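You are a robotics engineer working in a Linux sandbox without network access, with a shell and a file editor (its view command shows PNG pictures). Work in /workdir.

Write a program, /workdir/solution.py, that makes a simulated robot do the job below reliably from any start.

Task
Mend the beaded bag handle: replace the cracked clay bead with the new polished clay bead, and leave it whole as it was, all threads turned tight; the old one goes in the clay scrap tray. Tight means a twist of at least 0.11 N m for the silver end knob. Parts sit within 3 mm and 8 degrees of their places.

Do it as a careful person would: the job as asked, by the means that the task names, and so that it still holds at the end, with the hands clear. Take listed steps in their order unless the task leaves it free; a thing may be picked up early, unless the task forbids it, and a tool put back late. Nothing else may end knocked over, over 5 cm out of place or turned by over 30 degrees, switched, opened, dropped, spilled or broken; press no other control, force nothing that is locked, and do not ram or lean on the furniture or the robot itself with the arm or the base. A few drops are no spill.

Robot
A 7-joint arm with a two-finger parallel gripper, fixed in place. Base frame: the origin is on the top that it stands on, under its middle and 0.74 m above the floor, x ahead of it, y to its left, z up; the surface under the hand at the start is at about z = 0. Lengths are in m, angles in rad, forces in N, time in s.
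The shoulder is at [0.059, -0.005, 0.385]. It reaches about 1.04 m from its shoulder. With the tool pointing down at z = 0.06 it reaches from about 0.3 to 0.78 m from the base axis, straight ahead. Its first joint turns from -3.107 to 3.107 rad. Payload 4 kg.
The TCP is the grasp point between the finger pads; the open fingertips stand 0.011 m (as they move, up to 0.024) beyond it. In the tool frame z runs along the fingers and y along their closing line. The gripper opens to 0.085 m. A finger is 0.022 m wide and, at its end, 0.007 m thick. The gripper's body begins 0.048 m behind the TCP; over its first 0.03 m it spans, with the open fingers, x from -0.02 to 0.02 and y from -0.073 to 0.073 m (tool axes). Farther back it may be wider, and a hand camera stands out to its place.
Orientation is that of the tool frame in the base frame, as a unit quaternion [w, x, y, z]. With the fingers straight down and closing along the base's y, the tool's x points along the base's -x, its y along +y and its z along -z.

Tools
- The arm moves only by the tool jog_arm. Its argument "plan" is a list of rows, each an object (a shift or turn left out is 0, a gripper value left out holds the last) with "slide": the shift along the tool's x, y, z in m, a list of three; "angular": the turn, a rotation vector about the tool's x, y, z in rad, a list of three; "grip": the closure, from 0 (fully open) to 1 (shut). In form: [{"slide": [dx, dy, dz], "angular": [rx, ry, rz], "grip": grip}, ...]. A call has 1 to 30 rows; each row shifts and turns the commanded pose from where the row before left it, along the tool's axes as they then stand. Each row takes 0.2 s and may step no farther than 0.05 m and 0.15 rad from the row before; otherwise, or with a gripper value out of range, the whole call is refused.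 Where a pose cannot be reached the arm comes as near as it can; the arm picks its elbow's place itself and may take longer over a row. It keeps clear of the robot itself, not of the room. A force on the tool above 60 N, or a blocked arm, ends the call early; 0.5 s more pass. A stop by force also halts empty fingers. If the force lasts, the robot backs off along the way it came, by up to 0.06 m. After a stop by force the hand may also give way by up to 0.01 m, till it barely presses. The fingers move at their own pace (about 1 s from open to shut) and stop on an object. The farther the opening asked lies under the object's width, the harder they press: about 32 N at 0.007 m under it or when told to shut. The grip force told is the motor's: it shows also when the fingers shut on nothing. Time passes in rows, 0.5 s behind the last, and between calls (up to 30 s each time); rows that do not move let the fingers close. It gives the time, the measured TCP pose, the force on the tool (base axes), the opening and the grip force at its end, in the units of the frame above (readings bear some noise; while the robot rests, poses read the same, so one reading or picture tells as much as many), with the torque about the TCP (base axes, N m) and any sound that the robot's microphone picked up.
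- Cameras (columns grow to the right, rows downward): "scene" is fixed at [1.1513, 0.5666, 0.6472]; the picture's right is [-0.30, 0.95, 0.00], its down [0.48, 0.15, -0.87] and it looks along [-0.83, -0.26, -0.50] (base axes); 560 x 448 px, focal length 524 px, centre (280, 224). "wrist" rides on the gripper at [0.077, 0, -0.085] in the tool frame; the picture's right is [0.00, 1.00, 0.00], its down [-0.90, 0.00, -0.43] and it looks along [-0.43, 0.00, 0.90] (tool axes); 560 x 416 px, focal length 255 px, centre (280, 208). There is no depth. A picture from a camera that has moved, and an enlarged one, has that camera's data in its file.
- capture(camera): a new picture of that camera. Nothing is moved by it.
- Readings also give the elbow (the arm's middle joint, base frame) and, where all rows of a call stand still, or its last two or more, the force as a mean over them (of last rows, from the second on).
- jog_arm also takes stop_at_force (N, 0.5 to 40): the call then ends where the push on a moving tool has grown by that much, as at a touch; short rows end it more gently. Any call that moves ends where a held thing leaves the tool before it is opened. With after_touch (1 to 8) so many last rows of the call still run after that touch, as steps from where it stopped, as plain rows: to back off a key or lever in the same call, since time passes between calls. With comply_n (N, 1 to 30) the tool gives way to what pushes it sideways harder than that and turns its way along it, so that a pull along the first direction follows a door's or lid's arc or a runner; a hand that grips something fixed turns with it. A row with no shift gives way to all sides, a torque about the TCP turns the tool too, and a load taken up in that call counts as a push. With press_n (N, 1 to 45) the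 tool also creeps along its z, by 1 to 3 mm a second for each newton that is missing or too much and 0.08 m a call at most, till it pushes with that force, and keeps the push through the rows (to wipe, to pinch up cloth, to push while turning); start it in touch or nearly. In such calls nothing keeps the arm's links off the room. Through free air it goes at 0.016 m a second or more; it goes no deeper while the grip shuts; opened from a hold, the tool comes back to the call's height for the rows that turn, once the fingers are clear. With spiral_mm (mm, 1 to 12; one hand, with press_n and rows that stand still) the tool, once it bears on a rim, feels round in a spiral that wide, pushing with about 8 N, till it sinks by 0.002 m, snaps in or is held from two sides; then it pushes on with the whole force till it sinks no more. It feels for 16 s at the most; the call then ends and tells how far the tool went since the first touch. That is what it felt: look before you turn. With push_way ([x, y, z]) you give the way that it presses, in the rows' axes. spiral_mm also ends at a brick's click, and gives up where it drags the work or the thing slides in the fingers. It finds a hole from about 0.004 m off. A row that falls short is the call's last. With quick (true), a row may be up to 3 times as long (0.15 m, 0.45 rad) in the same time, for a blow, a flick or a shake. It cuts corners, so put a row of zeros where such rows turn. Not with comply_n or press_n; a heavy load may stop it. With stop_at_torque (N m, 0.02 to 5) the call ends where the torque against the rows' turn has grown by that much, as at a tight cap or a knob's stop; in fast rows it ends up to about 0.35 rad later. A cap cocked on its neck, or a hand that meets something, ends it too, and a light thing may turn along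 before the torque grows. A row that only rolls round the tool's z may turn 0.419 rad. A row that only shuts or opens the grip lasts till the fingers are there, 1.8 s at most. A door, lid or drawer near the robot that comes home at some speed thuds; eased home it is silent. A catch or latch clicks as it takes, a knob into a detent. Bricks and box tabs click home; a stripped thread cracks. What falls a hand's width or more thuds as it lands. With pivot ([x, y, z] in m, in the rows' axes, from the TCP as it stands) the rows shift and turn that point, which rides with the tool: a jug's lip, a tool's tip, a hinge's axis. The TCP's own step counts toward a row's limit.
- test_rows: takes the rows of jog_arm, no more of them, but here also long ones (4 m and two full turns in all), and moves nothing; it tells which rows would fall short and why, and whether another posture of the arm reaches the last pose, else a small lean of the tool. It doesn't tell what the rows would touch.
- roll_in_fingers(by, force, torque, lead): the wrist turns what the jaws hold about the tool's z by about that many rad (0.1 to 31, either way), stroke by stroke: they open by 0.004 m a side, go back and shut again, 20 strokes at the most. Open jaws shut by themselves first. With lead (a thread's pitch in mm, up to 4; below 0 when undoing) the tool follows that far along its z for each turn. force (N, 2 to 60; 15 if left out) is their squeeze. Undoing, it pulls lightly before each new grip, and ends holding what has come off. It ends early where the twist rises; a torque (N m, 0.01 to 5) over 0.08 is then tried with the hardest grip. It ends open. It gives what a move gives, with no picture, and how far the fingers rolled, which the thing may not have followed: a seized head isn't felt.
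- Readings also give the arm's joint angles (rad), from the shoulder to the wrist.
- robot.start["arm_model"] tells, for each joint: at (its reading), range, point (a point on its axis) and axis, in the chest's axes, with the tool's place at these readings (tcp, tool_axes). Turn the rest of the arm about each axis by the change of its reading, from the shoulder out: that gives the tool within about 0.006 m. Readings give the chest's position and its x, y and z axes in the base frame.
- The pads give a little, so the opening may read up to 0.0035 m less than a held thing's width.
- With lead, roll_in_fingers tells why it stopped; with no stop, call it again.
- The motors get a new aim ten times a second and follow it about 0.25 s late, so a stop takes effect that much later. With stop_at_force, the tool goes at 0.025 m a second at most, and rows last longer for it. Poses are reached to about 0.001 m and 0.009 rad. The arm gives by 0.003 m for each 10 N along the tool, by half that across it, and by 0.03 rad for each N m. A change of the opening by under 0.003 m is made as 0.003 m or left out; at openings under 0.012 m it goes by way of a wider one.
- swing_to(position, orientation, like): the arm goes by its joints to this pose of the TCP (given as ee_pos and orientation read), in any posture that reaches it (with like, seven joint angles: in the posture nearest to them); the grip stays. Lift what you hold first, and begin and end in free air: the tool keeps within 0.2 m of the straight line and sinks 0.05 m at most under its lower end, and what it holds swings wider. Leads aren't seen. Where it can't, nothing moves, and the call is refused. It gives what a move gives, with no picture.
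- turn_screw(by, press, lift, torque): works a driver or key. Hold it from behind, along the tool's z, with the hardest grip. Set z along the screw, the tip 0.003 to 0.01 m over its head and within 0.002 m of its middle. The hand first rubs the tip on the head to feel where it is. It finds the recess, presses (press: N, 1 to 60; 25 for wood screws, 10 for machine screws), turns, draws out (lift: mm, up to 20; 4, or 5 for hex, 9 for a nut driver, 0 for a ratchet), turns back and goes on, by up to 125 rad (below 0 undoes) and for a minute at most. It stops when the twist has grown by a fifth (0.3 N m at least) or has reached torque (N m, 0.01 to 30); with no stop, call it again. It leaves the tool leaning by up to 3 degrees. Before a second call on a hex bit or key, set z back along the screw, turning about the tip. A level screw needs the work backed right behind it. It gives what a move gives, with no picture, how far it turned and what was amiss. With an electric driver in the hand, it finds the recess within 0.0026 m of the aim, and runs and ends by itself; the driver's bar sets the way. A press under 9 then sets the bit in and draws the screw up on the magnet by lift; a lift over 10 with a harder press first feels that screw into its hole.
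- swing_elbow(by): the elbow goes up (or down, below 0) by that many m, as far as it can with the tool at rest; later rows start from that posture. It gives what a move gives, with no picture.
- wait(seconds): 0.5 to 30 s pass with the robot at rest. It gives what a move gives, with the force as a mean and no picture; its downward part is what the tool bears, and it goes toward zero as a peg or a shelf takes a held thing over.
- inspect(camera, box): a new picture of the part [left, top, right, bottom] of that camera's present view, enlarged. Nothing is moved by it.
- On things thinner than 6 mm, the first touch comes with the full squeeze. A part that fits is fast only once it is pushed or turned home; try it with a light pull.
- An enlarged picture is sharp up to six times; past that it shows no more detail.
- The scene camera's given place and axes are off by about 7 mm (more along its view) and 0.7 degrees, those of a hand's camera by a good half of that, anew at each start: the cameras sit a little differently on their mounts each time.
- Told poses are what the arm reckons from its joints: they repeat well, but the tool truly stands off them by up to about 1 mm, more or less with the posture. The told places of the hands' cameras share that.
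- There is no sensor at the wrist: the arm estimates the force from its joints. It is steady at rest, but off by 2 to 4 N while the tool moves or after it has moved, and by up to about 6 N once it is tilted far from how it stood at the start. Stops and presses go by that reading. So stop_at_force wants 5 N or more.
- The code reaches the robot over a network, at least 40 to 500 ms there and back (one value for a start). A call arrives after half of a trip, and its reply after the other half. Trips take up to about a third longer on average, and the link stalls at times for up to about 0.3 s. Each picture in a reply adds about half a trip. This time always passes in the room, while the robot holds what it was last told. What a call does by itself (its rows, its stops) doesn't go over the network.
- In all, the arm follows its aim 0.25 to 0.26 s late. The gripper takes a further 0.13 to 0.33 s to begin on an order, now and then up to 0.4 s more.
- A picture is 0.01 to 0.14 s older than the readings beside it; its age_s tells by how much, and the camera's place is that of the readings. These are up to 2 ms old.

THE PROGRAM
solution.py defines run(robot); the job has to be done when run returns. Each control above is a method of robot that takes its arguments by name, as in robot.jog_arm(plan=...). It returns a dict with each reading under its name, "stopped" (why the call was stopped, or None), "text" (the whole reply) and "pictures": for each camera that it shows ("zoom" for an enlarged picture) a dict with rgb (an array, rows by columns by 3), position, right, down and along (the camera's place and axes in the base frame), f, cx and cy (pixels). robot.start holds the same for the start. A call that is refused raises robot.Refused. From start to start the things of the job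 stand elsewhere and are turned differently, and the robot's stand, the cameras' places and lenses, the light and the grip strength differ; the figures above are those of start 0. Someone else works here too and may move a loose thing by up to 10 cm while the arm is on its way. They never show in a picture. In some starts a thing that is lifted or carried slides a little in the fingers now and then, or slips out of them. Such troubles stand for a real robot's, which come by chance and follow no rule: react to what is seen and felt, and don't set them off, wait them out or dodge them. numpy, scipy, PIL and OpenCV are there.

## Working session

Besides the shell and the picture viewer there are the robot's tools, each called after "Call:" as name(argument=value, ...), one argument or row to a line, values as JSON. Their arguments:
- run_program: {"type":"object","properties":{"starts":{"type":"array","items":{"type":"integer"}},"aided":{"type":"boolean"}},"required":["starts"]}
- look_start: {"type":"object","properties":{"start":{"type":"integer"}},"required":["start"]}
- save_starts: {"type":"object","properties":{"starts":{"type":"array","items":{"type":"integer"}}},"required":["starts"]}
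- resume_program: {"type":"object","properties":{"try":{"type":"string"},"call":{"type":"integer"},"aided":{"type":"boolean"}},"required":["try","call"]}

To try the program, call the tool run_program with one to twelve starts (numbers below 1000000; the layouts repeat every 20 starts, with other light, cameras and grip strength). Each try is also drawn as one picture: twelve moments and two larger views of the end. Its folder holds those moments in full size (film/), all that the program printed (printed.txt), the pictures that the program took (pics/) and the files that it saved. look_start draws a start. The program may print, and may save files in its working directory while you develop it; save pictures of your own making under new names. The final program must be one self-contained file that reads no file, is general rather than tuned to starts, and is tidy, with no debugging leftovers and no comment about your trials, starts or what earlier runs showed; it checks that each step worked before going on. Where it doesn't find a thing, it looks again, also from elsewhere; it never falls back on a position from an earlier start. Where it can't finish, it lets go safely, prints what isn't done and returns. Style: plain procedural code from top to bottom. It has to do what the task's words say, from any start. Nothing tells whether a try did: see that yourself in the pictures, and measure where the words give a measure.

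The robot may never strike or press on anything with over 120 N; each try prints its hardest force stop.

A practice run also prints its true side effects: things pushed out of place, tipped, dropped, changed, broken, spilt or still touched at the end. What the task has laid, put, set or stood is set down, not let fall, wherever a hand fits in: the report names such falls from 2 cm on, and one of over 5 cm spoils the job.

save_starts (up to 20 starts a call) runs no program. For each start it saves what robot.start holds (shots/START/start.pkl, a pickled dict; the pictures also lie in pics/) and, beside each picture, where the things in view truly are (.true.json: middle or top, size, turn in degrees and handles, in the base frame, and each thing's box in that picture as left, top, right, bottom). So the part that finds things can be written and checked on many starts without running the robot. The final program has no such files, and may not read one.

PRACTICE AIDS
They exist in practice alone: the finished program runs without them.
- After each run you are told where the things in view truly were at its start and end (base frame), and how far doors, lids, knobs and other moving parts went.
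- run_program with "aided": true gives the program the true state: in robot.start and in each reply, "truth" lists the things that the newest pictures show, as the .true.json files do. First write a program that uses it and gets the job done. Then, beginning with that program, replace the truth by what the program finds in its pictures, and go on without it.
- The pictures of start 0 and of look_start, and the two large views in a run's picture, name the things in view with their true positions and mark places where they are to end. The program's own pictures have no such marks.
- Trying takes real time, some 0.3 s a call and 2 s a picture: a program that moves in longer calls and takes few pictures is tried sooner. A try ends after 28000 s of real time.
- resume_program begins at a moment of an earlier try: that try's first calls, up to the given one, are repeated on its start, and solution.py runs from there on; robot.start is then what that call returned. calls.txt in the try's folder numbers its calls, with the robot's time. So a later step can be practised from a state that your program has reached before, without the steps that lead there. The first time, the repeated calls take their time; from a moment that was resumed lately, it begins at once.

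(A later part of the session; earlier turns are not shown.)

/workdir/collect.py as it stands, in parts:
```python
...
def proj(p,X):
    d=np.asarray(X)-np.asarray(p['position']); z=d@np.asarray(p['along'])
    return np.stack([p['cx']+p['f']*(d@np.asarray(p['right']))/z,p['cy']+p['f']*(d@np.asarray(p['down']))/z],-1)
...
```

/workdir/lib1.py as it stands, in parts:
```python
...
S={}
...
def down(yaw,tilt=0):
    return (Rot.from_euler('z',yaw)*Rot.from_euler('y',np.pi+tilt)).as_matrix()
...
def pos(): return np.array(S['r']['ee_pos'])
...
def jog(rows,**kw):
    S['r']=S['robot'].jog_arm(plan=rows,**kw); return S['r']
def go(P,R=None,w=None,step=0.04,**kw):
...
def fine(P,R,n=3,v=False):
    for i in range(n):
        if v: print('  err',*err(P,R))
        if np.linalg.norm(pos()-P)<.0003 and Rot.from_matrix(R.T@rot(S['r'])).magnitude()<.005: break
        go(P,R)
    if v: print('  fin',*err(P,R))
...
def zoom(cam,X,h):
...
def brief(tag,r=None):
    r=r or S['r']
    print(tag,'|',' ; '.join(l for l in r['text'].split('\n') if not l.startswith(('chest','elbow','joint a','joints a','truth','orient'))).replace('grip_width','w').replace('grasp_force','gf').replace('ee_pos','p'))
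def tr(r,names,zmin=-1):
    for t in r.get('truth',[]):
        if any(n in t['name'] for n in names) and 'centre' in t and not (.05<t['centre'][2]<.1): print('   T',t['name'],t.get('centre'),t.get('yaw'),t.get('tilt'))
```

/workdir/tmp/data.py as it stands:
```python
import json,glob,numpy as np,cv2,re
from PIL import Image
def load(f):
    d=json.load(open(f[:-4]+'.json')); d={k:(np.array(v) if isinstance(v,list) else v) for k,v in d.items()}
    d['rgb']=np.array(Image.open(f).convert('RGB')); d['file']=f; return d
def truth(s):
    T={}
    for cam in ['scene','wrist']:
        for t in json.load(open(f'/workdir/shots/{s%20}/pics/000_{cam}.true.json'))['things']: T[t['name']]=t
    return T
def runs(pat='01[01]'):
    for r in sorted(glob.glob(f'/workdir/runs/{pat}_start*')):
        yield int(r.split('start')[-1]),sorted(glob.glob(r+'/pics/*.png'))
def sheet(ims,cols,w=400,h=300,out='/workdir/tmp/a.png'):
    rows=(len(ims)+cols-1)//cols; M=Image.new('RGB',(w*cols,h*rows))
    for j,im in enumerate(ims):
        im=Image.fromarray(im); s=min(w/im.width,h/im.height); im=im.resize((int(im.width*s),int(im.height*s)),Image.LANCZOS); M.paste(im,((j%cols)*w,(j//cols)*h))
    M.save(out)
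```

View /workdir/tmp/a.png

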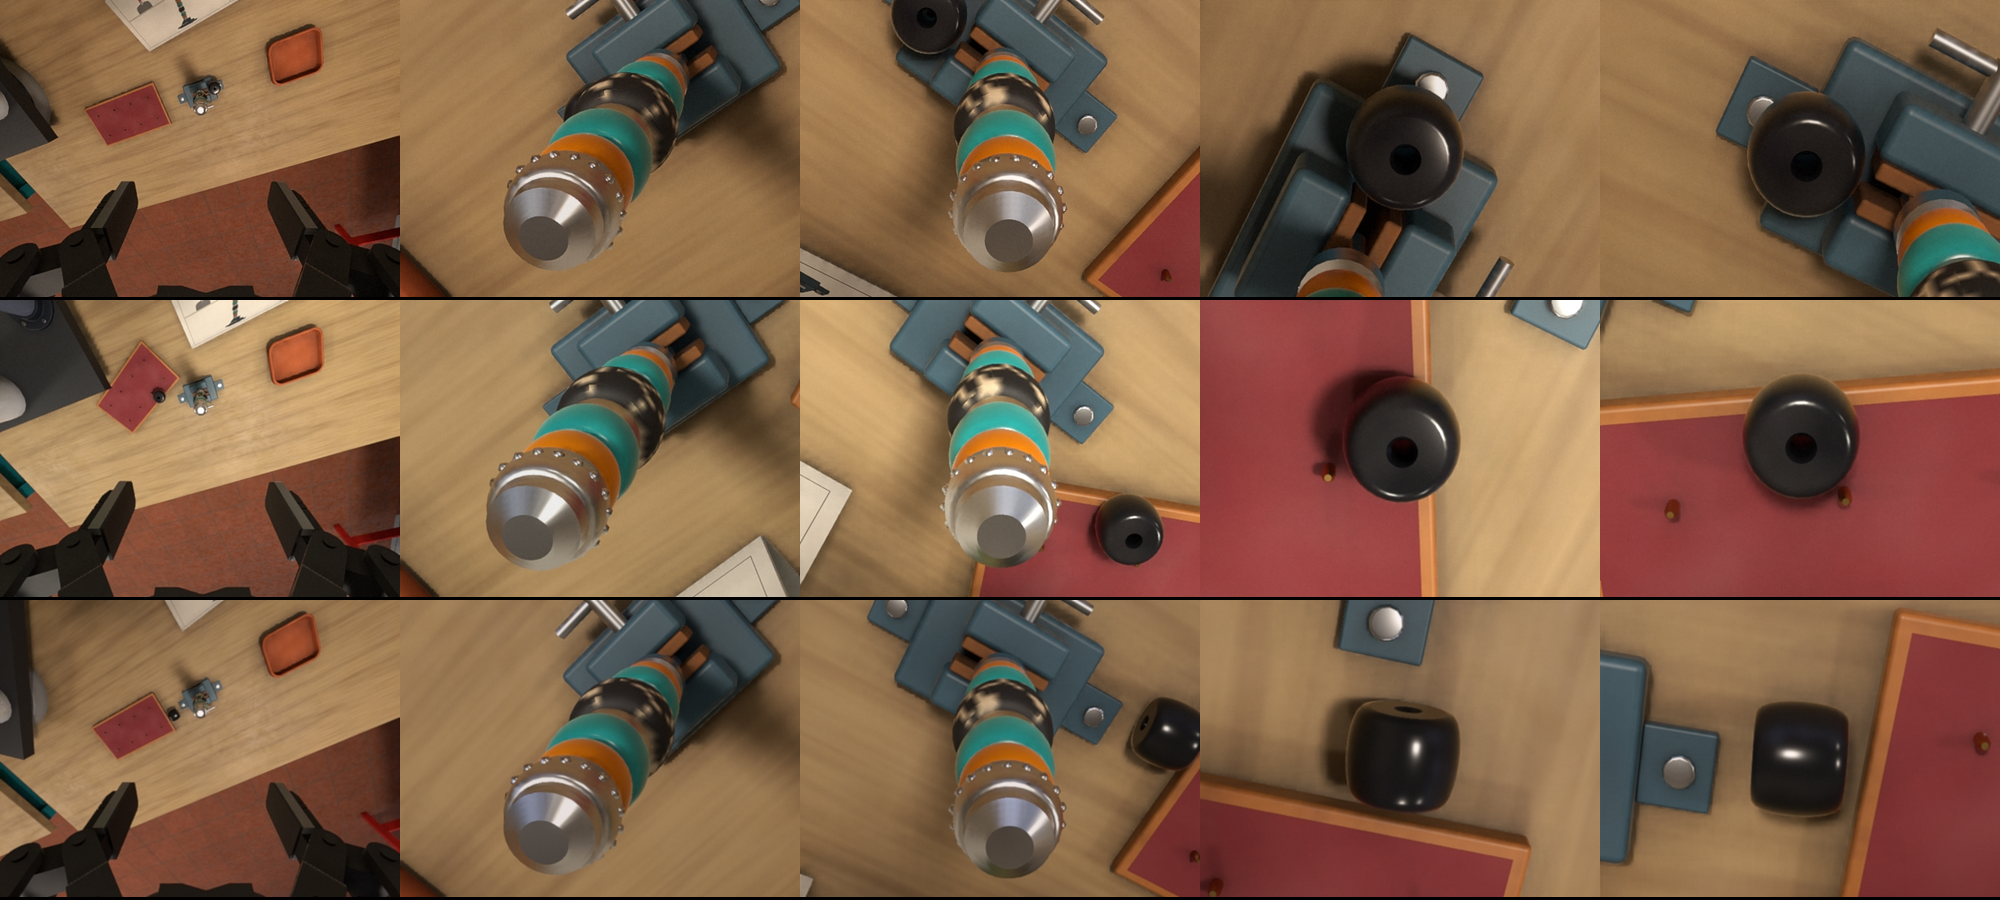

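```bash
cd /workdir/tmp; cat > vis.py <<'E'
import numpy as np, cv2
from scipy import ndimage, optimize
from scipy.spatial.transform import Rotation
UP=np.array([0,0,1.])
def barrel(radius,length,bulge=0.16,corner=0.12):
    t=np.linspace(-1,1,15); t=np.sin(t*np.pi/2)
    h=length/2
    r=radius*(1-bulge*t**2-corner*t**16)
    return np.c_[r,h*t]
def project(view,X):
    d=(np.asarray(X)-view['position'])@view['axes'].T
    return view['centre']+view['f']*d[...,:2]/d[...,2:]
def make_view(pic,fix=np.zeros(6)):
    axes=np.array([pic['right'],pic['down'],pic['along']],float)
    v=dict(rgb=pic['rgb'],f=pic['f'],centre=np.array([pic['cx'],pic['cy']])-.5,told=(np.array(pic['position'],float),axes))
    return corrected(v,fix)
def corrected(v,fix):
    p,axes=v['told']
    return dict(v,position=p+fix[:3]@axes,axes=Rotation.from_rotvec(fix[3:]).as_matrix()@axes)
def edges(rgb,sig=1.3,k=2.5):
    img=cv2.GaussianBlur(np.sqrt(rgb.astype(np.float32)+8),(0,0),sig)
    gx,gy=cv2.Sobel(img,cv2.CV_32F,1,0),cv2.Sobel(img,cv2.CV_32F,0,1)
    xx,yy,xy=(gx*gx).sum(2),(gy*gy).sum(2),(gx*gy).sum(2)
    e=xx+yy
    w=e/(cv2.dilate(e,np.ones((5,5)))+1e-9)/(e+k*k*np.median(e)+1e-9)
    return cv2.GaussianBlur(np.dstack([(xx-yy)*w,2*xy*w]),(0,0),.8)
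def frame(axis):
    a=np.cross(axis,UP if abs(axis[2])<.9 else [1,0,0]); a/=np.linalg.norm(a)
    return np.array([a,np.cross(axis,a),axis])
T=np.linspace(0,2*np.pi,48,endpoint=False); CIRC=np.c_[np.cos(T),np.sin(T),0*T]
def resample(poly,n):
    poly=np.vstack([poly,poly[:1]]); s=np.r_[0,np.cumsum(np.linalg.norm(np.diff(poly,axis=0),axis=1))]
    q=np.linspace(0,s[-1],n,endpoint=False); p=np.c_[np.interp(q,s,poly[:,0]),np.interp(q,s,poly[:,1])]
    d=np.roll(p,-1,0)-np.roll(p,1,0); a=2*np.arctan2(d[:,0],-d[:,1])
    return np.c_[p,np.cos(a),np.sin(a)]
def outline(view,shape,centre,axis=UP):
    F=frame(axis); prof,rings=shape
    X=centre+(prof[:,None,:1]*CIRC+prof[:,None,1:]*UP).reshape(-1,3)@F
    hull=cv2.convexHull(project(view,X).astype(np.float32))[:,0]
    out=[resample(hull,90)]
    to=view['position']-centre; to=to/np.linalg.norm(to)
    for r,z in rings:
        if np.sign(z)*(to@axis)>.35: out.append(resample(project(view,centre+(r*CIRC+z*UP)@F),30))
    return np.vstack(out)
def evidence(view,pts):
    e=cv2.remap(view['edges'],pts[None,:,0].astype(np.float32),pts[None,:,1].astype(np.float32),cv2.INTER_LINEAR)[0]
    return (e*pts[:,2:]).sum(1)
def draw(view,pts,im=None,col=(0,255,0)):
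    im=view['rgb'].copy() if im is None else im
    for p in pts: cv2.circle(im,(int(p[0]*16),int(p[1]*16)),14,col,-1,cv2.LINE_AA,4)
    return im
E
python3 - <<'E'
from data import *
from vis import *
fs=dict(runs())[11]
p=load(fs[9]); g=p['rgb'].astype(float).sum(2)
m=g<190; m=ndimage.binary_fill_holes(ndimage.binary_opening(m,iterations=2)); l,n=ndimage.label(m); m=l==l[200,280]
v=make_view(p); d=(np.array([.446,.069,.015])-v['position'])@v['axes'][2]; k=d/v['f']*1000
cols=np.where(m.any(0))[0]; print(k,(cols[-1]-cols[0]+1)*k)
print([(round((c-cols.mean())*k,1),round(m[:,c].sum()*k/2,1)) for c in cols[::5]])
a=load('/workdir/runs/004_start17/pics/019_zoom.png')['rgb']; b=load('/workdir/runs/003_start1/pics/001_zoom.png')['rgb']
e=edges(load(fs[5])['rgb']); e2=edges(load('/workdir/runs/006_start17/pics/123_zoom.png')['rgb']); e3=edges(load('/workdir/runs/006_start17/pics/042_zoom.png')['rgb'])
f=lambda e:np.dstack([np.clip(np.linalg.norm(e,axis=2)*300,0,255).astype(np.uint8)]*3)
sheet([a[180:420,160:400].copy(),b[20:180,205:365].copy(),f(e),f(e2),f(e3)],5,400,400)
E
```

```text
0.20116456307553607 29.5711907721038
[(np.float64(-14.7), np.float64(1.9)), (np.float64(-13.7), np.float64(10.8)), (np.float64(-12.7), np.float64(13.5)), (np.float64(-11.7), np.float64(14.3)), (np.float64(-10.7), np.float64(14.6)), (np.float64(-9.7), np.float64(15.0)), (np.float64(-8.7), np.float64(15.3)), (np.float64(-7.6), np.float64(15.5)), (np.float64(-6.6), np.float64(15.6)), (np.float64(-5.6), np.float64(15.7)), (np.float64(-4.6), np.float64(15.8)), (np.float64(-3.6), np.float64(15.9)), (np.float64(-2.6), np.float64(15.9)), (np.float64(-1.6), np.float64(16.0)), (np.float64(-0.6), np.float64(16.0)), (np.float64(0.4), np.float64(16.6)), (np.float64(1.4), np.float64(16.9)), (np.float64(2.4),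 np.float64(17.0)), (np.float64(3.4), np.float64(16.9)), (np.float64(4.4), np.float64(16.8)), (np.float64(5.4), np.float64(16.7)), (np.float64(6.4), np.float64(16.6)), (np.float64(7.4), np.float64(16.3)), (np.float64(8.4), np.float64(16.0)), (np.float64(9.5), np.float64(15.7)), (np.float64(10.5), np.float64(15.1)), (np.float64(11.5), np.float64(14.1)), (np.float64(12.5), np.float64(12.6)), (np.float64(13.5), np.float64(8.2)), (np.float64(14.5), np.float64(3.1))]
```

View /workdir/tmp/a.png

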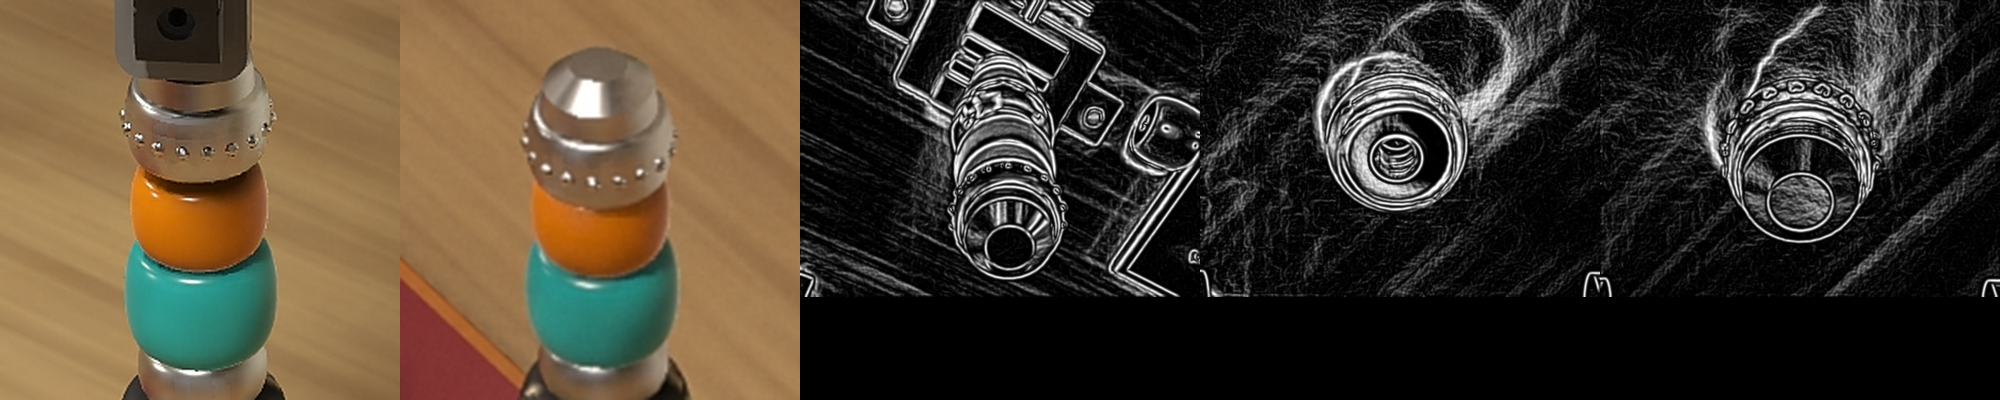

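```bash
cd /workdir/tmp; cat >> vis.py <<'E'
def edges(rgb):
    img=cv2.GaussianBlur(np.sqrt(rgb.astype(np.float32)+8),(0,0),1.2)
    gx,gy=cv2.Sobel(img,cv2.CV_32F,1,0),cv2.Sobel(img,cv2.CV_32F,0,1)
    xx,yy,xy=(gx*gx).sum(2),(gy*gy).sum(2),(gx*gy).sum(2)
    m=np.sqrt(xx+yy)
    ridge=np.maximum(m-cv2.GaussianBlur(m,(0,0),2.0),0)
    w=ridge/(ridge+0.08+0.6*np.median(m))/(xx+yy+1e-9)
    return cv2.GaussianBlur(np.dstack([(xx-yy)*w,2*xy*w]),(0,0),.9)
def shift_map(view,pts,reach):
    h,w=view['edges'].shape[:2]; n=2*reach+1
    e=np.pad(view['edges'],((n,n),(n,n),(0,0))); total=np.zeros((n,n),np.float32)
    for u,v,a,b in pts:
        i,j=int(round(v)),int(round(u))
        if -reach<=i<h+reach and -reach<=j<w+reach:
            total+=e[i+reach+1:i+reach+1+n,j+reach+1:j+reach+1+n]@np.float32([a,b])
    return total/len(pts)
def best_shift(view,pts,reach):
    m=shift_map(view,pts,reach); i,j=np.unravel_index(m.argmax(),m.shape)
    return m[i,j],np.array([j,i])-reach
def visible(view,parts):
    out=[]; hulls=[]
    for shape,c in parts:
        p=outline(view,shape,c); keep=np.ones(len(p),bool)
        for h in hulls: keep&=np.array([cv2.pointPolygonTest(h,(float(u),float(v)),True)<-1.5 for u,v in p[:,:2]])
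        hulls.append(p[:90,:2].astype(np.float32)); out.append(p[keep])
    return out
E
cat > fitprof.py <<'E'
from data import *
from vis import *
import time
def shapes(q):
    kb=barrel(q[0],q[1],q[2],q[3])+[0,q[1]/2]
    knob=(np.vstack([kb,[[q[4],q[5]],[q[6],23]]])*1e-3-[0,.0115],[(q[6]*1e-3,.0115),(q[4]*1e-3,q[5]*1e-3-.0115)])
    b=lambda r,l:(barrel(r,l,q[7],q[8])*1e-3,[])
    return [(knob,.1875),(b(q[9],16),.168),(b(q[10],20),.15),(b(q[12],11),.1345),(b(q[11],26),.116),(b(q[12],11),.0975),(b(q[10],20),.082),(b(q[9],16),.064)]
q0=np.array([12,12.5,.1,.1,9.5,17.5,4.7,.13,.12,11.7,13,15.7,11.2])
if __name__=='__main__':
  ims=[]
  for s,fs in runs():
    if s not in (10,11,1,4): continue
    A=np.array(truth(s)['silver end knob']['centre'])*[1,1,0]
    V=[make_view(load(f)) for f in fs[4:8]]
    for v in V: v['edges']=edges(v['rgb'])
    sh=shapes(q0); obs=[]
    for v in V:
        best=max((best_shift(v,outline(v,sh[0][0],A+UP*(.1875+dz)),100)+(dz,) for dz in np.arange(-.012,.0121,.003)),key=lambda b:b[0])
        print(s,best); pts=outline(v,sh[0][0],A+UP*(.1875+best[2])); pts[:,:2]+=best[1]
        ims.append(draw(v,pts))
  sheet(ims[:8],4,500,372)
E
python3 fitprof.py
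```

```text
1 (np.float32(0.33785346), array([ 26, -18]), np.float64(0.005999999999999995))
1 (np.float32(0.3640936), array([ 15, -24]), np.float64(0.008999999999999994))
1 (np.float32(0.38834465), array([ -2, -25]), np.float64(0.008999999999999994))
1 (np.float32(0.40462512), array([ 13, -31]), np.float64(0.008999999999999994))
10 (np.float32(0.3492007), array([  8, -27]), np.float64(0.008999999999999994))
10 (np.float32(0.37987956), array([  4, -32]), np.float64(0.008999999999999994))
10 (np.float32(0.42407048), array([ -5, -29]), np.float64(0.008999999999999994))
10 (np.float32(0.43008357), array([ 12, -32]), np.float64(0.008999999999999994))
11 (np.float32(0.38064173), array([ 27, -10]), np.float64(0.005999999999999995))
11 (np.float32(0.39079264), array([14, -8]), np.float64(0.005999999999999995))
11 (np.float32(0.41157573), array([ 0, -7]), np.float64(0.005999999999999995))
11 (np.float32(0.44975966), array([ 10, -12]), np.float64(0.005999999999999995))
4 (np.float32(0.4182115), array([ 19, -37]), np.float64(0.011999999999999993))
4 (np.float32(0.4019211), array([  9, -38]), np.float64(0.011999999999999993))
4 (np.float32(0.36999062), array([ -4, -40]), np.float64(0.011999999999999993))
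4 (np.float32(0.37915245), array([  6, -42]), np.float64(0.011999999999999993))
```

View /workdir/tmp/a.png

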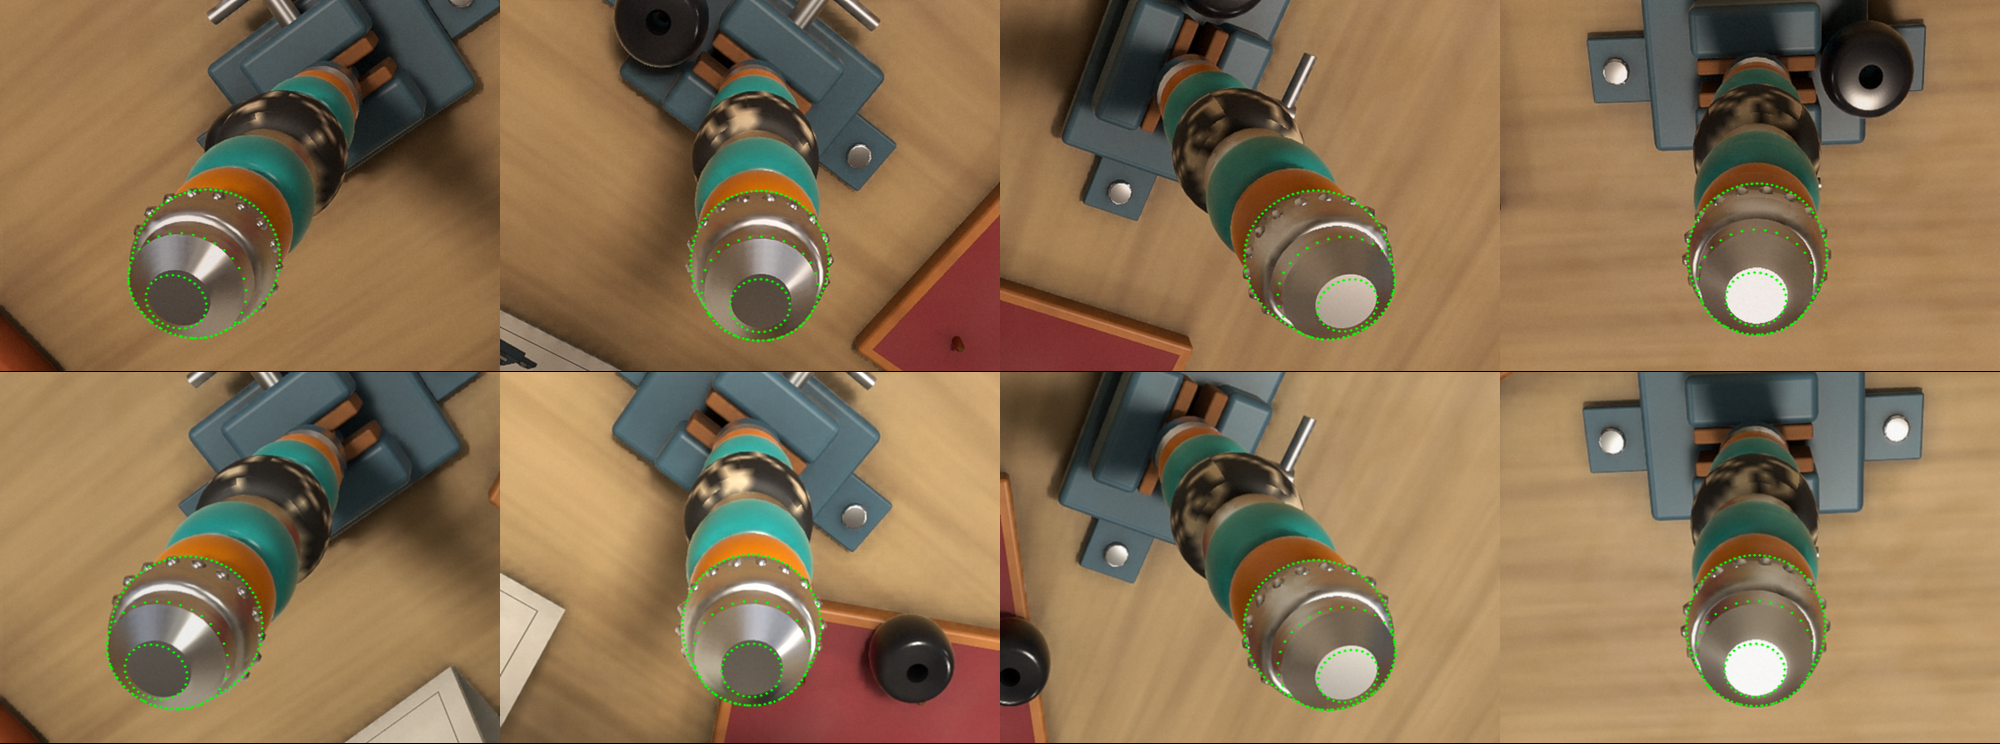

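```bash
cd /workdir/tmp; cat > fitprof2.py <<'E'
from fitprof import *
q0=np.array([12.4,12.5,.1,.1,10.3,17.5,5,.13,.12,12,13.2,16,11.5])
def calib(V,A,sh):
    x=np.zeros(8)
    def cams(x): return [corrected(v,x[2:]) for v in V]
    obs=[]
    for i,v in enumerate(V):
        c=A+UP*sh[0][1]
        sc,d,dz=max((best_shift(v,outline(v,sh[0][0],c+UP*dz),100)+(dz,) for dz in (-.006,0,.006)),key=lambda b:b[0])
        obs.append((i,sh[0][1],project(v,c+UP*dz)+d))
    for reach in (14,5,3,0):
        def res(x):
            C=cams(x); return np.r_[np.concatenate([project(C[i],A+[x[0],x[1],z])-uv for i,z,uv in obs]),x[2:5]/.006,x[5:]/.008]
        x=optimize.least_squares(res,x,loss='soft_l1',x_scale=.001).x
        if not reach: break
        obs=[]
        for i,v in enumerate(cams(x)):
            P=visible(v,[(s,A+[x[0],x[1],z]) for s,z in sh])
            for k in (0,1,2,4,6):
                sc,d=best_shift(v,P[k],reach); obs.append((i,sh[k][1],project(v,A+[x[0],x[1],sh[k][1]])+d))
    return x,np.abs(res(x)[:-6]).mean()
if __name__=='__main__':
  D=[]
  for s,fs in runs():
    if s not in (10,11,4): continue
    A=np.array(truth(s)['silver end knob']['centre'])*[1,1,0]
    V=[make_view(load(f)) for f in fs[4:8]]
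    for v in V: v['edges']=edges(v['rgb'])
    D.append((V,A))
  q=q0.copy()
  for it in range(3):
    X=[calib(V,A,shapes(q)) for V,A in D]
    for x,e in X: print(np.round(x*1000,1),e)
    C=[(corrected(v,x[2:]),A+[x[0],x[1],0]) for (V,A),(x,e) in zip(D,X) for v in V]
    def sc(q,ks):
        sh=shapes(q); return sum(evidence(v,outline(v,sh[k][0],A+UP*sh[k][1])).mean() for v,A in C for k in ks)/len(C)
    for j,st,ks in [(0,.1,[0]),(4,.1,[0]),(5,.2,[0]),(6,.1,[0]),(1,.3,[0]),(2,.02,[0]),(3,.03,[0]),(9,.1,[1]),(10,.1,[2,6]),(11,.1,[4]),(12,.1,[3,5]),(7,.015,[1,2,4]),(8,.03,[1,2,4])]:
        g=[sc(q+np.eye(13)[j]*st*k,ks) for k in range(-6,7)]; q[j]+=st*(np.argmax(g)-6)
    print(np.round(q,3))
  sheet([draw(v,np.vstack(visible(v,[(s,A+UP*z) for s,z in shapes(q)]))) for v,A in C[:4]],4,500,372)
E
time python3 fitprof2.py
```

```text
[ -0.    0.9  -2.8  -0.9   4.1   9.9 -13.5  11.4] 1.358292996120459
[-0.6 -0.2 -3.   0.6  0.6 -9.1 -6.3  0.6] 0.8103939515091397
[ 0.  -0.5 -1.6  0.9  4.4  0.7 -4.6  1.8] 0.5165108192701681
[12.6  12.2   0.1   0.28 10.2  17.7   5.    0.13  0.3  12.   13.3  15.8
 11.5 ]
[ -0.1   0.9  -2.8  -0.9   4.2  10.4 -13.2  11.8] 1.3323381208657785
[-0.6 -0.2 -2.9  0.6  0.5 -8.8 -5.7  1.1] 0.5812025065053816
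[ 0.  -0.5 -1.7  0.8  4.4  1.5 -4.7  0.9] 0.5427857515679584
[12.5  10.4   0.1   0.46 10.2  17.7   5.    0.13  0.48 12.   13.3  15.8
 11.4 ]
[ -0.1   0.9  -2.8  -1.    4.   10.5 -13.6  11.8] 1.2643872138241334
[-0.6 -0.1 -3.   0.3  0.3 -7.1 -6.1  1.3] 0.5476995440691113
[ 0.  -0.5 -1.7  0.7  4.3  1.9 -4.5  1.6] 0.5231567873803818
[12.5  10.1   0.1   0.61 10.2  17.7   5.    0.13  0.66 12.1  13.3  15.8
 11.4 ]
real	0m5.968s
user	0m5.970s
sys	0m0.067s
```

View /workdir/tmp/a.png

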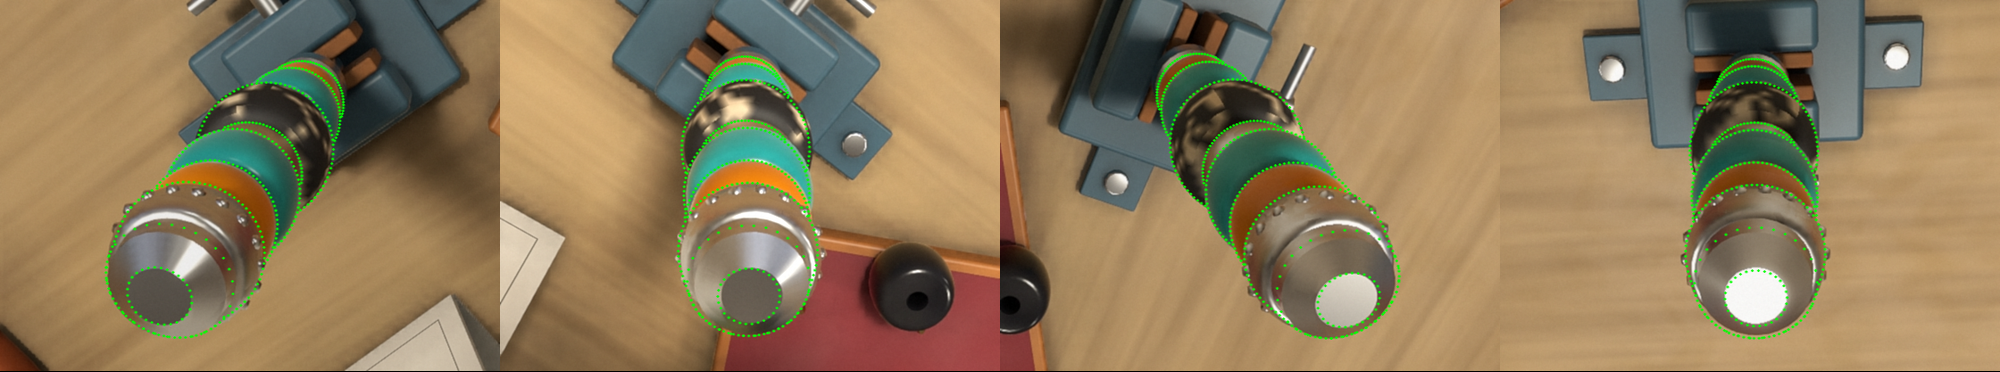

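```bash
cd /workdir/tmp; cat >> vis.py <<'E'
def barrel(radius,length,p=2.6,q=4.0):
    t=np.linspace(-np.pi/2,np.pi/2,21)
    return np.c_[radius*np.abs(np.cos(t))**(2/p),length/2*np.sign(t)*np.abs(np.sin(t))**(2/q)]
def level(a): return np.array([np.cos(a),np.sin(a),0])
def fit(views,shape,centre,axis=UP):
    return np.mean([evidence(v,outline(v,shape,centre,axis)).mean() for v in views])
def place(views,shape,guess,axis,reach=.012):
    g=np.arange(-reach,reach+1e-9,.0003); gz=np.arange(-.006,.0061,.001)
    X=guess+np.stack(np.meshgrid(g,g,gz,indexing='ij'),-1).reshape(-1,3); tot=0
    for v in views:
        d=project(v,X)-project(v,guess); r=int(np.abs(d).max())+1
        m=shift_map(v,outline(v,shape,guess,axis),r); d=np.rint(d).astype(int)+r
        tot=tot+m[d[:,1],d[:,0]]
    return tot.max()/len(views),X[tot.argmax()]
def polish(views,shape,c,a):
    ax=lambda x:UP if a is None else level(a+x[3]*.1)
    r=optimize.minimize(lambda x:-fit(views,shape,c+x[:3]*.001,ax(x)),np.zeros(4),method='Nelder-Mead',options=dict(initial_simplex=np.vstack([np.zeros(4),np.diag([.3,.3,1,.7])]),xatol=.05,fatol=1e-3))
    return -r.fun,c+r.x[:3]*.001,ax(r.x)
def locate(views,shape,guess):
    H=[]
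    for z in (.014,.026):
        for a in [None]+list(np.arange(12)*np.pi/12):
            H.append(place(views,shape,np.r_[guess[:2],z],UP if a is None else level(a),.008)+(a,))
    up=max((h for h in H if h[2] is None),key=lambda h:h[0]); ly=max((h for h in H if h[2] is not None),key=lambda h:h[0])
    return polish(views,shape,*up[1:]),polish(views,shape,*ly[1:])
E
cat > ev.py <<'E'
from fitprof2 import *
def shapes(p=2.6,q=4):
    kb=barrel(12.5,12.4,p,q)+[0,6.2]
    knob=(np.vstack([kb,[[10.2,17.7],[5,23]]])*1e-3-[0,.0115],[(.005,.0115),(.0102,.0062)])
    b=lambda r,l:(barrel(r,l,p,q)*1e-3,[(.004,l/2e3),(.004,-l/2e3)])
    return [(knob,.1875),(b(12,16),.168),(b(13.3,20),.15),(b(11.4,11),.1345),(b(15.8,26),.116),(b(11.4,11),.0975),(b(13.3,20),.082),(b(12,16),.064)]
if __name__=='__main__':
  D=[]
  for s,fs in runs():
    T=truth(s); A=np.array(T['silver end knob']['centre'])*[1,1,0]
    V=[make_view(load(f)) for f in fs[4:10]]
    for v in V: v['edges']=edges(v['rgb'])
    sh=shapes(); x,e=calib(V[:4],A,[((s_[0],s_[1] if i==0 else []),z) for i,(s_,z) in enumerate(sh)])
    W=[corrected(v,x[2:]) for v in V[4:]]; P=np.array(T['polished clay bead']['centre'])
    t=time.time(); up,ly=locate(W,sh[4][0],P); b=max(up,ly,key=lambda h:h[0])
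    print(s,np.round(x*1000,1),round(e,2),'| up %.2f ly %.2f'%(up[0],ly[0]),np.round((b[1]-P)*1000,1),np.round(b[2],2),'%.1fs'%(time.time()-t))
    D.append((W,b))
  for p in (2,2.5,3,4,5,6):
    print(p,[ (q,round(np.mean([polish(W,shapes(p,q)[4][0],b[1],None if b[2][2] else np.arctan2(b[2][1],b[2][0]))[0]*(1 if b[2][2] else 6) for W,b in D[::2]+D[8:9]]),3)) for q in (2.5,3,4,5,6)])
E
time python3 ev.py | sed 's/np.float64//g'
```

```text
0 [-0.6 -0.7 -5.2  5.  -7.2  3.8  5.9  4.7] 0.22 | up 0.64 ly 0.32 [-0.5  0.2  0.6] [0. 0. 1.] 0.3s
2 [-0.2  0.2 -2.   3.5 -7.   7.6 -4.4  7.4] 0.53 | up 0.66 ly 0.34 [ 0.1 -0.   1.3] [0. 0. 1.] 0.3s
3 [-0.  -0.1  2.9  4.9 -3.2 -4.7 -7.9  8.3] 0.83 | up 0.60 ly 0.33 [-0.   0.3  0.4] [0. 0. 1.] 0.3s
5 [-0.6  0.3  2.5 -0.7 -3.3  3.2  1.9 -4.8] 0.4 | up 0.65 ly 0.33 [-0.3  0.1  0.9] [0. 0. 1.] 0.3s
8 [-0.2  0.3 -3.4 -0.9  4.4 -3.1  0.2  6. ] 0.53 | up 0.48 ly 0.26 [0.4 0.8 0.9] [0. 0. 1.] 0.2s
9 [-0.4 -0.2 -6.9 -0.1 -0.4 -2.5  2.4 -4.9] 0.45 | up 0.56 ly 0.28 [ 0.2 -0.9  1.1] [0. 0. 1.] 0.3s
1 [-0.5  0.5 -2.6  0.9  2.3 -1.5 -1.5  2.3] 0.37 | up 0.52 ly 0.27 [-0.9  0.8 -1.8] [0. 0. 1.] 0.3s
10 [ -0.1   0.8  -2.6  -0.6   4.4   8.4 -11.8  11.4] 1.25 | up 0.56 ly 0.29 [ 1.   0.1 -0.7] [0. 0. 1.] 0.3s
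11 [-0.6 -0.2 -2.7  0.6  0.4 -9.4 -4.7  0.1] 0.59 | up 0.23 ly 0.41 [-1.  -0.8 -1. ] [0.68 0.73 0.  ] 0.3s
12 [-0.3  0.3  0.6  3.  -1.1 -0.4 -5.3 -1.4] 0.17 | up 0.68 ly 0.35 [-0.1  0.1 -0.8] [0. 0. 1.] 0.3s
14 [ 1.3 -0.5 -1.   1.1  1.4  3.2 -6.  -3.9] 0.66 | up 0.58 ly 0.34 [ 1.4 -0.6  2.1] [0. 0. 1.] 0.3s
16 [-0.3 -0.2 -5.3 -0.7 -1.2 -0.7  0.7  2.8] 0.13 | up 0.65 ly 0.31 [ 0.2 -0.4  1.2] [0. 0. 1.] 0.3s
19 [-0.6 -0.9  0.9  4.2 -1.  -2.7 -6.8  0.2] 0.56 | up 0.63 ly 0.32 [-0.1 -0.9  0.1] [0. 0. 1.] 0.3s
28 [-0.   0.1  3.   5.4 -7.5  6.1  1.4 -0.5] 0.55 | up 0.63 ly 0.32 [0.8 0.9 1. ] [0. 0. 1.] 0.3s
29 [-0.2  0.4 -5.5  0.3  0.9  0.9 -4.4  9.4] 0.38 | up 0.62 ly 0.29 [ 0.1 -0.2  0.8] [0. 0. 1.] 0.3s
4 [ 0.  -0.5 -1.5  1.   4.4  0.1 -3.8  0.5] 0.39 | up 0.62 ly 0.33 [ 0.3 -0.5  0.7] [0. 0. 1.] 0.3s
6 [-1.   0.7 -1.1  6.2 -7.1 -4.4 -2.9 -2.8] 0.18 | up 0.61 ly 0.34 [-1.5  0.3  0.7] [0. 0. 1.] 0.3s
7 [ 0.2 -0.1  2.4  0.2  2.1 -2.8  8.5  1.6] 0.29 | up 0.60 ly 0.33 [ 0.1  0.1 -0.3] [0. 0. 1.] 0.3s
2 [(2.5, (0.675)), (3, (0.854)), (4, (0.939)), (5, (0.933)), (6, (0.866))]
2.5 [(2.5, (0.781)), (3, (0.886)), (4, (0.968)), (5, (0.898)), (6, (0.823))]
3 [(2.5, (0.849)), (3, (0.935)), (4, (0.944)), (5, (0.885)), (6, (0.925))]
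4 [(2.5, (0.889)), (3, (0.947)), (4, (0.956)), (5, (0.954)), (6, (0.781))]
5 [(2.5, (0.954)), (3, (0.996)), (4, (1.023)), (5, (1.002)), (6, (0.968))]
6 [(2.5, (1.081)), (3, (1.096)), (4, (1.09)), (5, (1.032)), (6, (0.706))]
real	0m26.534s
user	0m25.696s
sys	0m0.259s
```

```bash
cd /workdir/tmp
cat > col.py <<'E'
from data import *
from vis import *
def ortho(v,c,half=.42,cell=.002,z=0):
    g=np.arange(-half,half+1e-9,cell); X=np.stack(np.meshgrid(c[0]+g,c[1]+g,[z],indexing='ij'),-1)[:,:,0]
    uv=project(v,X).astype(np.float32); return cv2.remap(v['rgb'],uv[...,0],uv[...,1],cv2.INTER_LINEAR)
def lab(rgb):
    l=np.log(rgb.astype(np.float32)+6); return np.stack([l.mean(-1),l[...,0]-l[...,1],l[...,2]-l[...,1]],-1)
if __name__=='__main__':
  St={}; ims=[]
  for s,fs in runs():
    T=truth(s); A=np.array(T['silver end knob']['centre'])*[1,1,0]
    for k in (0,2,3):
        v=make_view(load(fs[k])); o=ortho(v,A); L=lab(o); c=L[130:290,130:290][o[130:290,130:290].sum(2)>0]; w=np.median(c,0)
        St.setdefault('woodabs',[]).append(w)
        if s in (0,10,14,16,19): ims.append(o)
        I=lab(cv2.GaussianBlur(v['rgb'],(0,0),1))-w
        if k:
            for n,P in [('tray',T['handle scrap']['top']),('black',T['polished clay bead']['centre'])]:
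                u=project(v,np.array(P)).round().astype(int)
                if 4<u[0]<555 and 4<u[1]<235: St.setdefault(n,[]).append(np.median(I[u[1]-4:u[1]+5,u[0]-4:u[0]+5].reshape(-1,3),0))
        d=L[130:290,130:290].reshape(-1,3)-w; d=d[(np.abs(d[:,1])<.12)&(np.abs(d[:,2])<.2)&(d[:,0]>-1.2)]
        St.setdefault('wood lo',[]).append(np.percentile(d,1,axis=0)); St.setdefault('wood hi',[]).append(np.percentile(d,99,axis=0))
  for n,a in St.items(): a=np.array(a); print(n,len(a),np.round(a.min(0),2),np.round(np.median(a,0),2),np.round(a.max(0),2))
  sheet([ims[i*3+j] for j in range(3) for i in range(5)],5,400,400)
E
python3 col.py
```

```text
woodabs 54 [ 4.66  0.14 -0.42] [ 4.9   0.23 -0.36] [ 5.16  0.31 -0.26]
wood lo 54 [-0.78 -0.11 -0.07] [-0.65 -0.07 -0.05] [-0.42 -0.05 -0.04]
wood hi 54 [0.09 0.04 0.12] [0.14 0.05 0.15] [0.23 0.06 0.18]
tray 36 [-0.37  0.45 -0.2 ] [-0.33  0.47 -0.18] [-0.28  0.48 -0.16]
black 35 [-1.46 -0.18  0.06] [-1.2  -0.12  0.29] [0.08 0.06 0.33]
```

View /workdir/tmp/a.png

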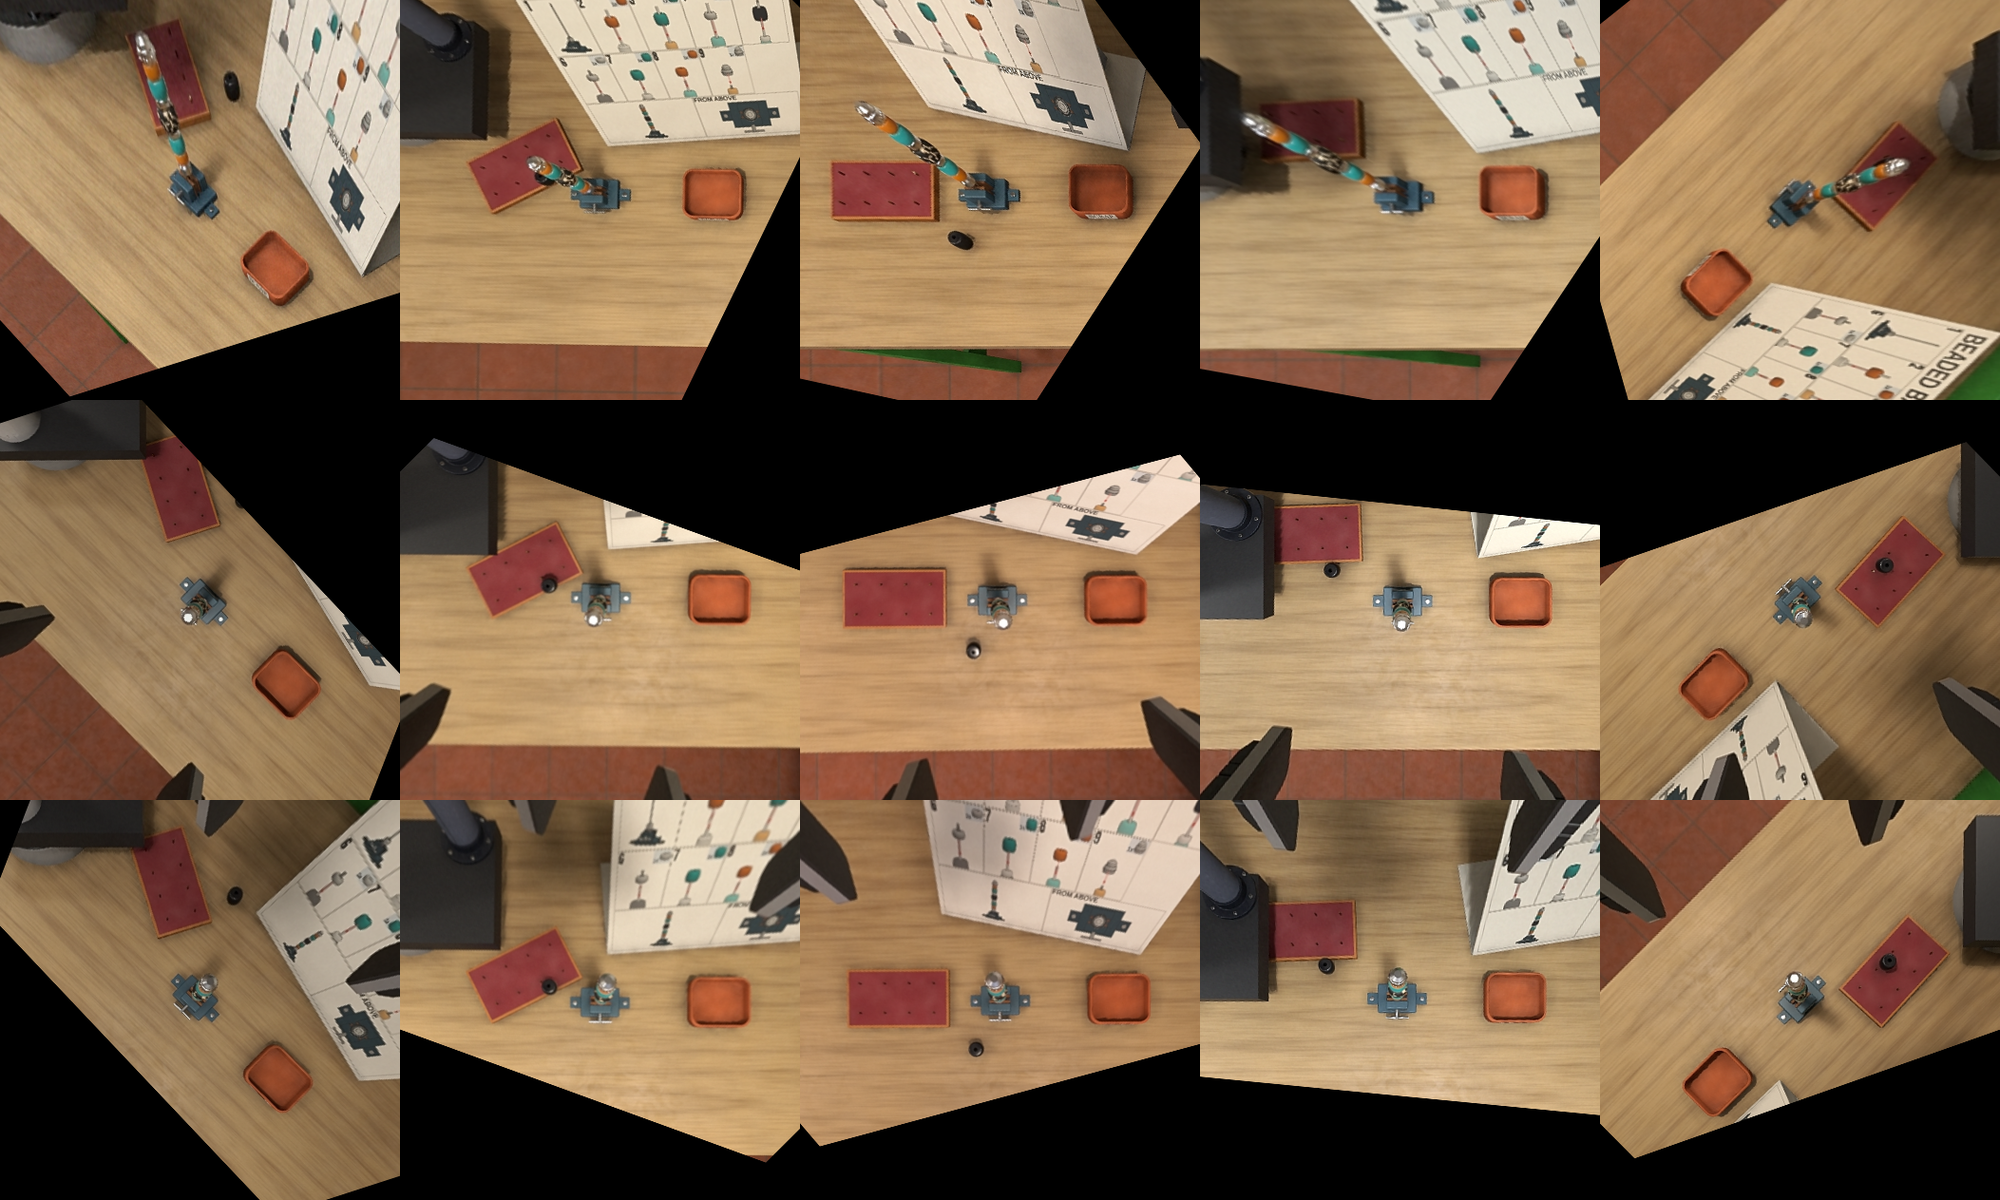

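```bash
cd /workdir; cat lib1.py > solution.py; cat >> solution.py <<'E'
def run(robot):
    S['robot']=robot; S['r']=robot.start
    A=np.array([.5,-.155,0]); Z=np.array([0,0,1.]); R=down(-2.4); hold=.0255
    for rows in ([{'slide':[0,0,-.1]}],[{'slide':[0,0,-.1]},{'slide':(R.T@[.6,0,0]).tolist()}],[{'slide':[0,0,-.1]},{'slide':(R.T@[-.36,.155,0]).tolist()},{'slide':[0,0,.2]}],[{'angular':[0,0,-3.1]}]):
        t=robot.test_rows(plan=rows); print({k:v for k,v in t.items() if k not in ('truth','pictures')})
    for off in (.001,.002,.0035):
        go(A+Z*(hold+.192),R); B=A+[off,0,0]; go(B+Z*(hold+.192),R); fine(B+Z*(hold+.192),R,n=1)
        r=go(B+Z*(hold+.176),R,step=.002,stop_at_force=6); print(off,'foot',np.round(pos()-A-Z*hold,4))
        if pos()[2]-hold>.183: 
            jog([{}]*3,press_n=8,spiral_mm=5); brief('spiral'); print('   foot',np.round(pos()-A-Z*hold,4))
    r=jog([{}]*3,press_n=8,spiral_mm=5); brief('spiral when in')
    go(A+Z*pos()[2],R); 
    r=go(pos()+Z*.004,step=.001,stop_at_force=7); brief('pull0')
    r=go(pos()-Z*.008,step=.002,stop_at_force=6); 
    jog([{'angular':[0,0,.35]}]*7,press_n=4); brief('turn')
    r=go(pos()+Z*.006,step=.001,stop_at_force=7); brief('pull1'); tr(zoom('scene',A+Z*.18,47),['knob'])
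E
```

```text
(no output)
```

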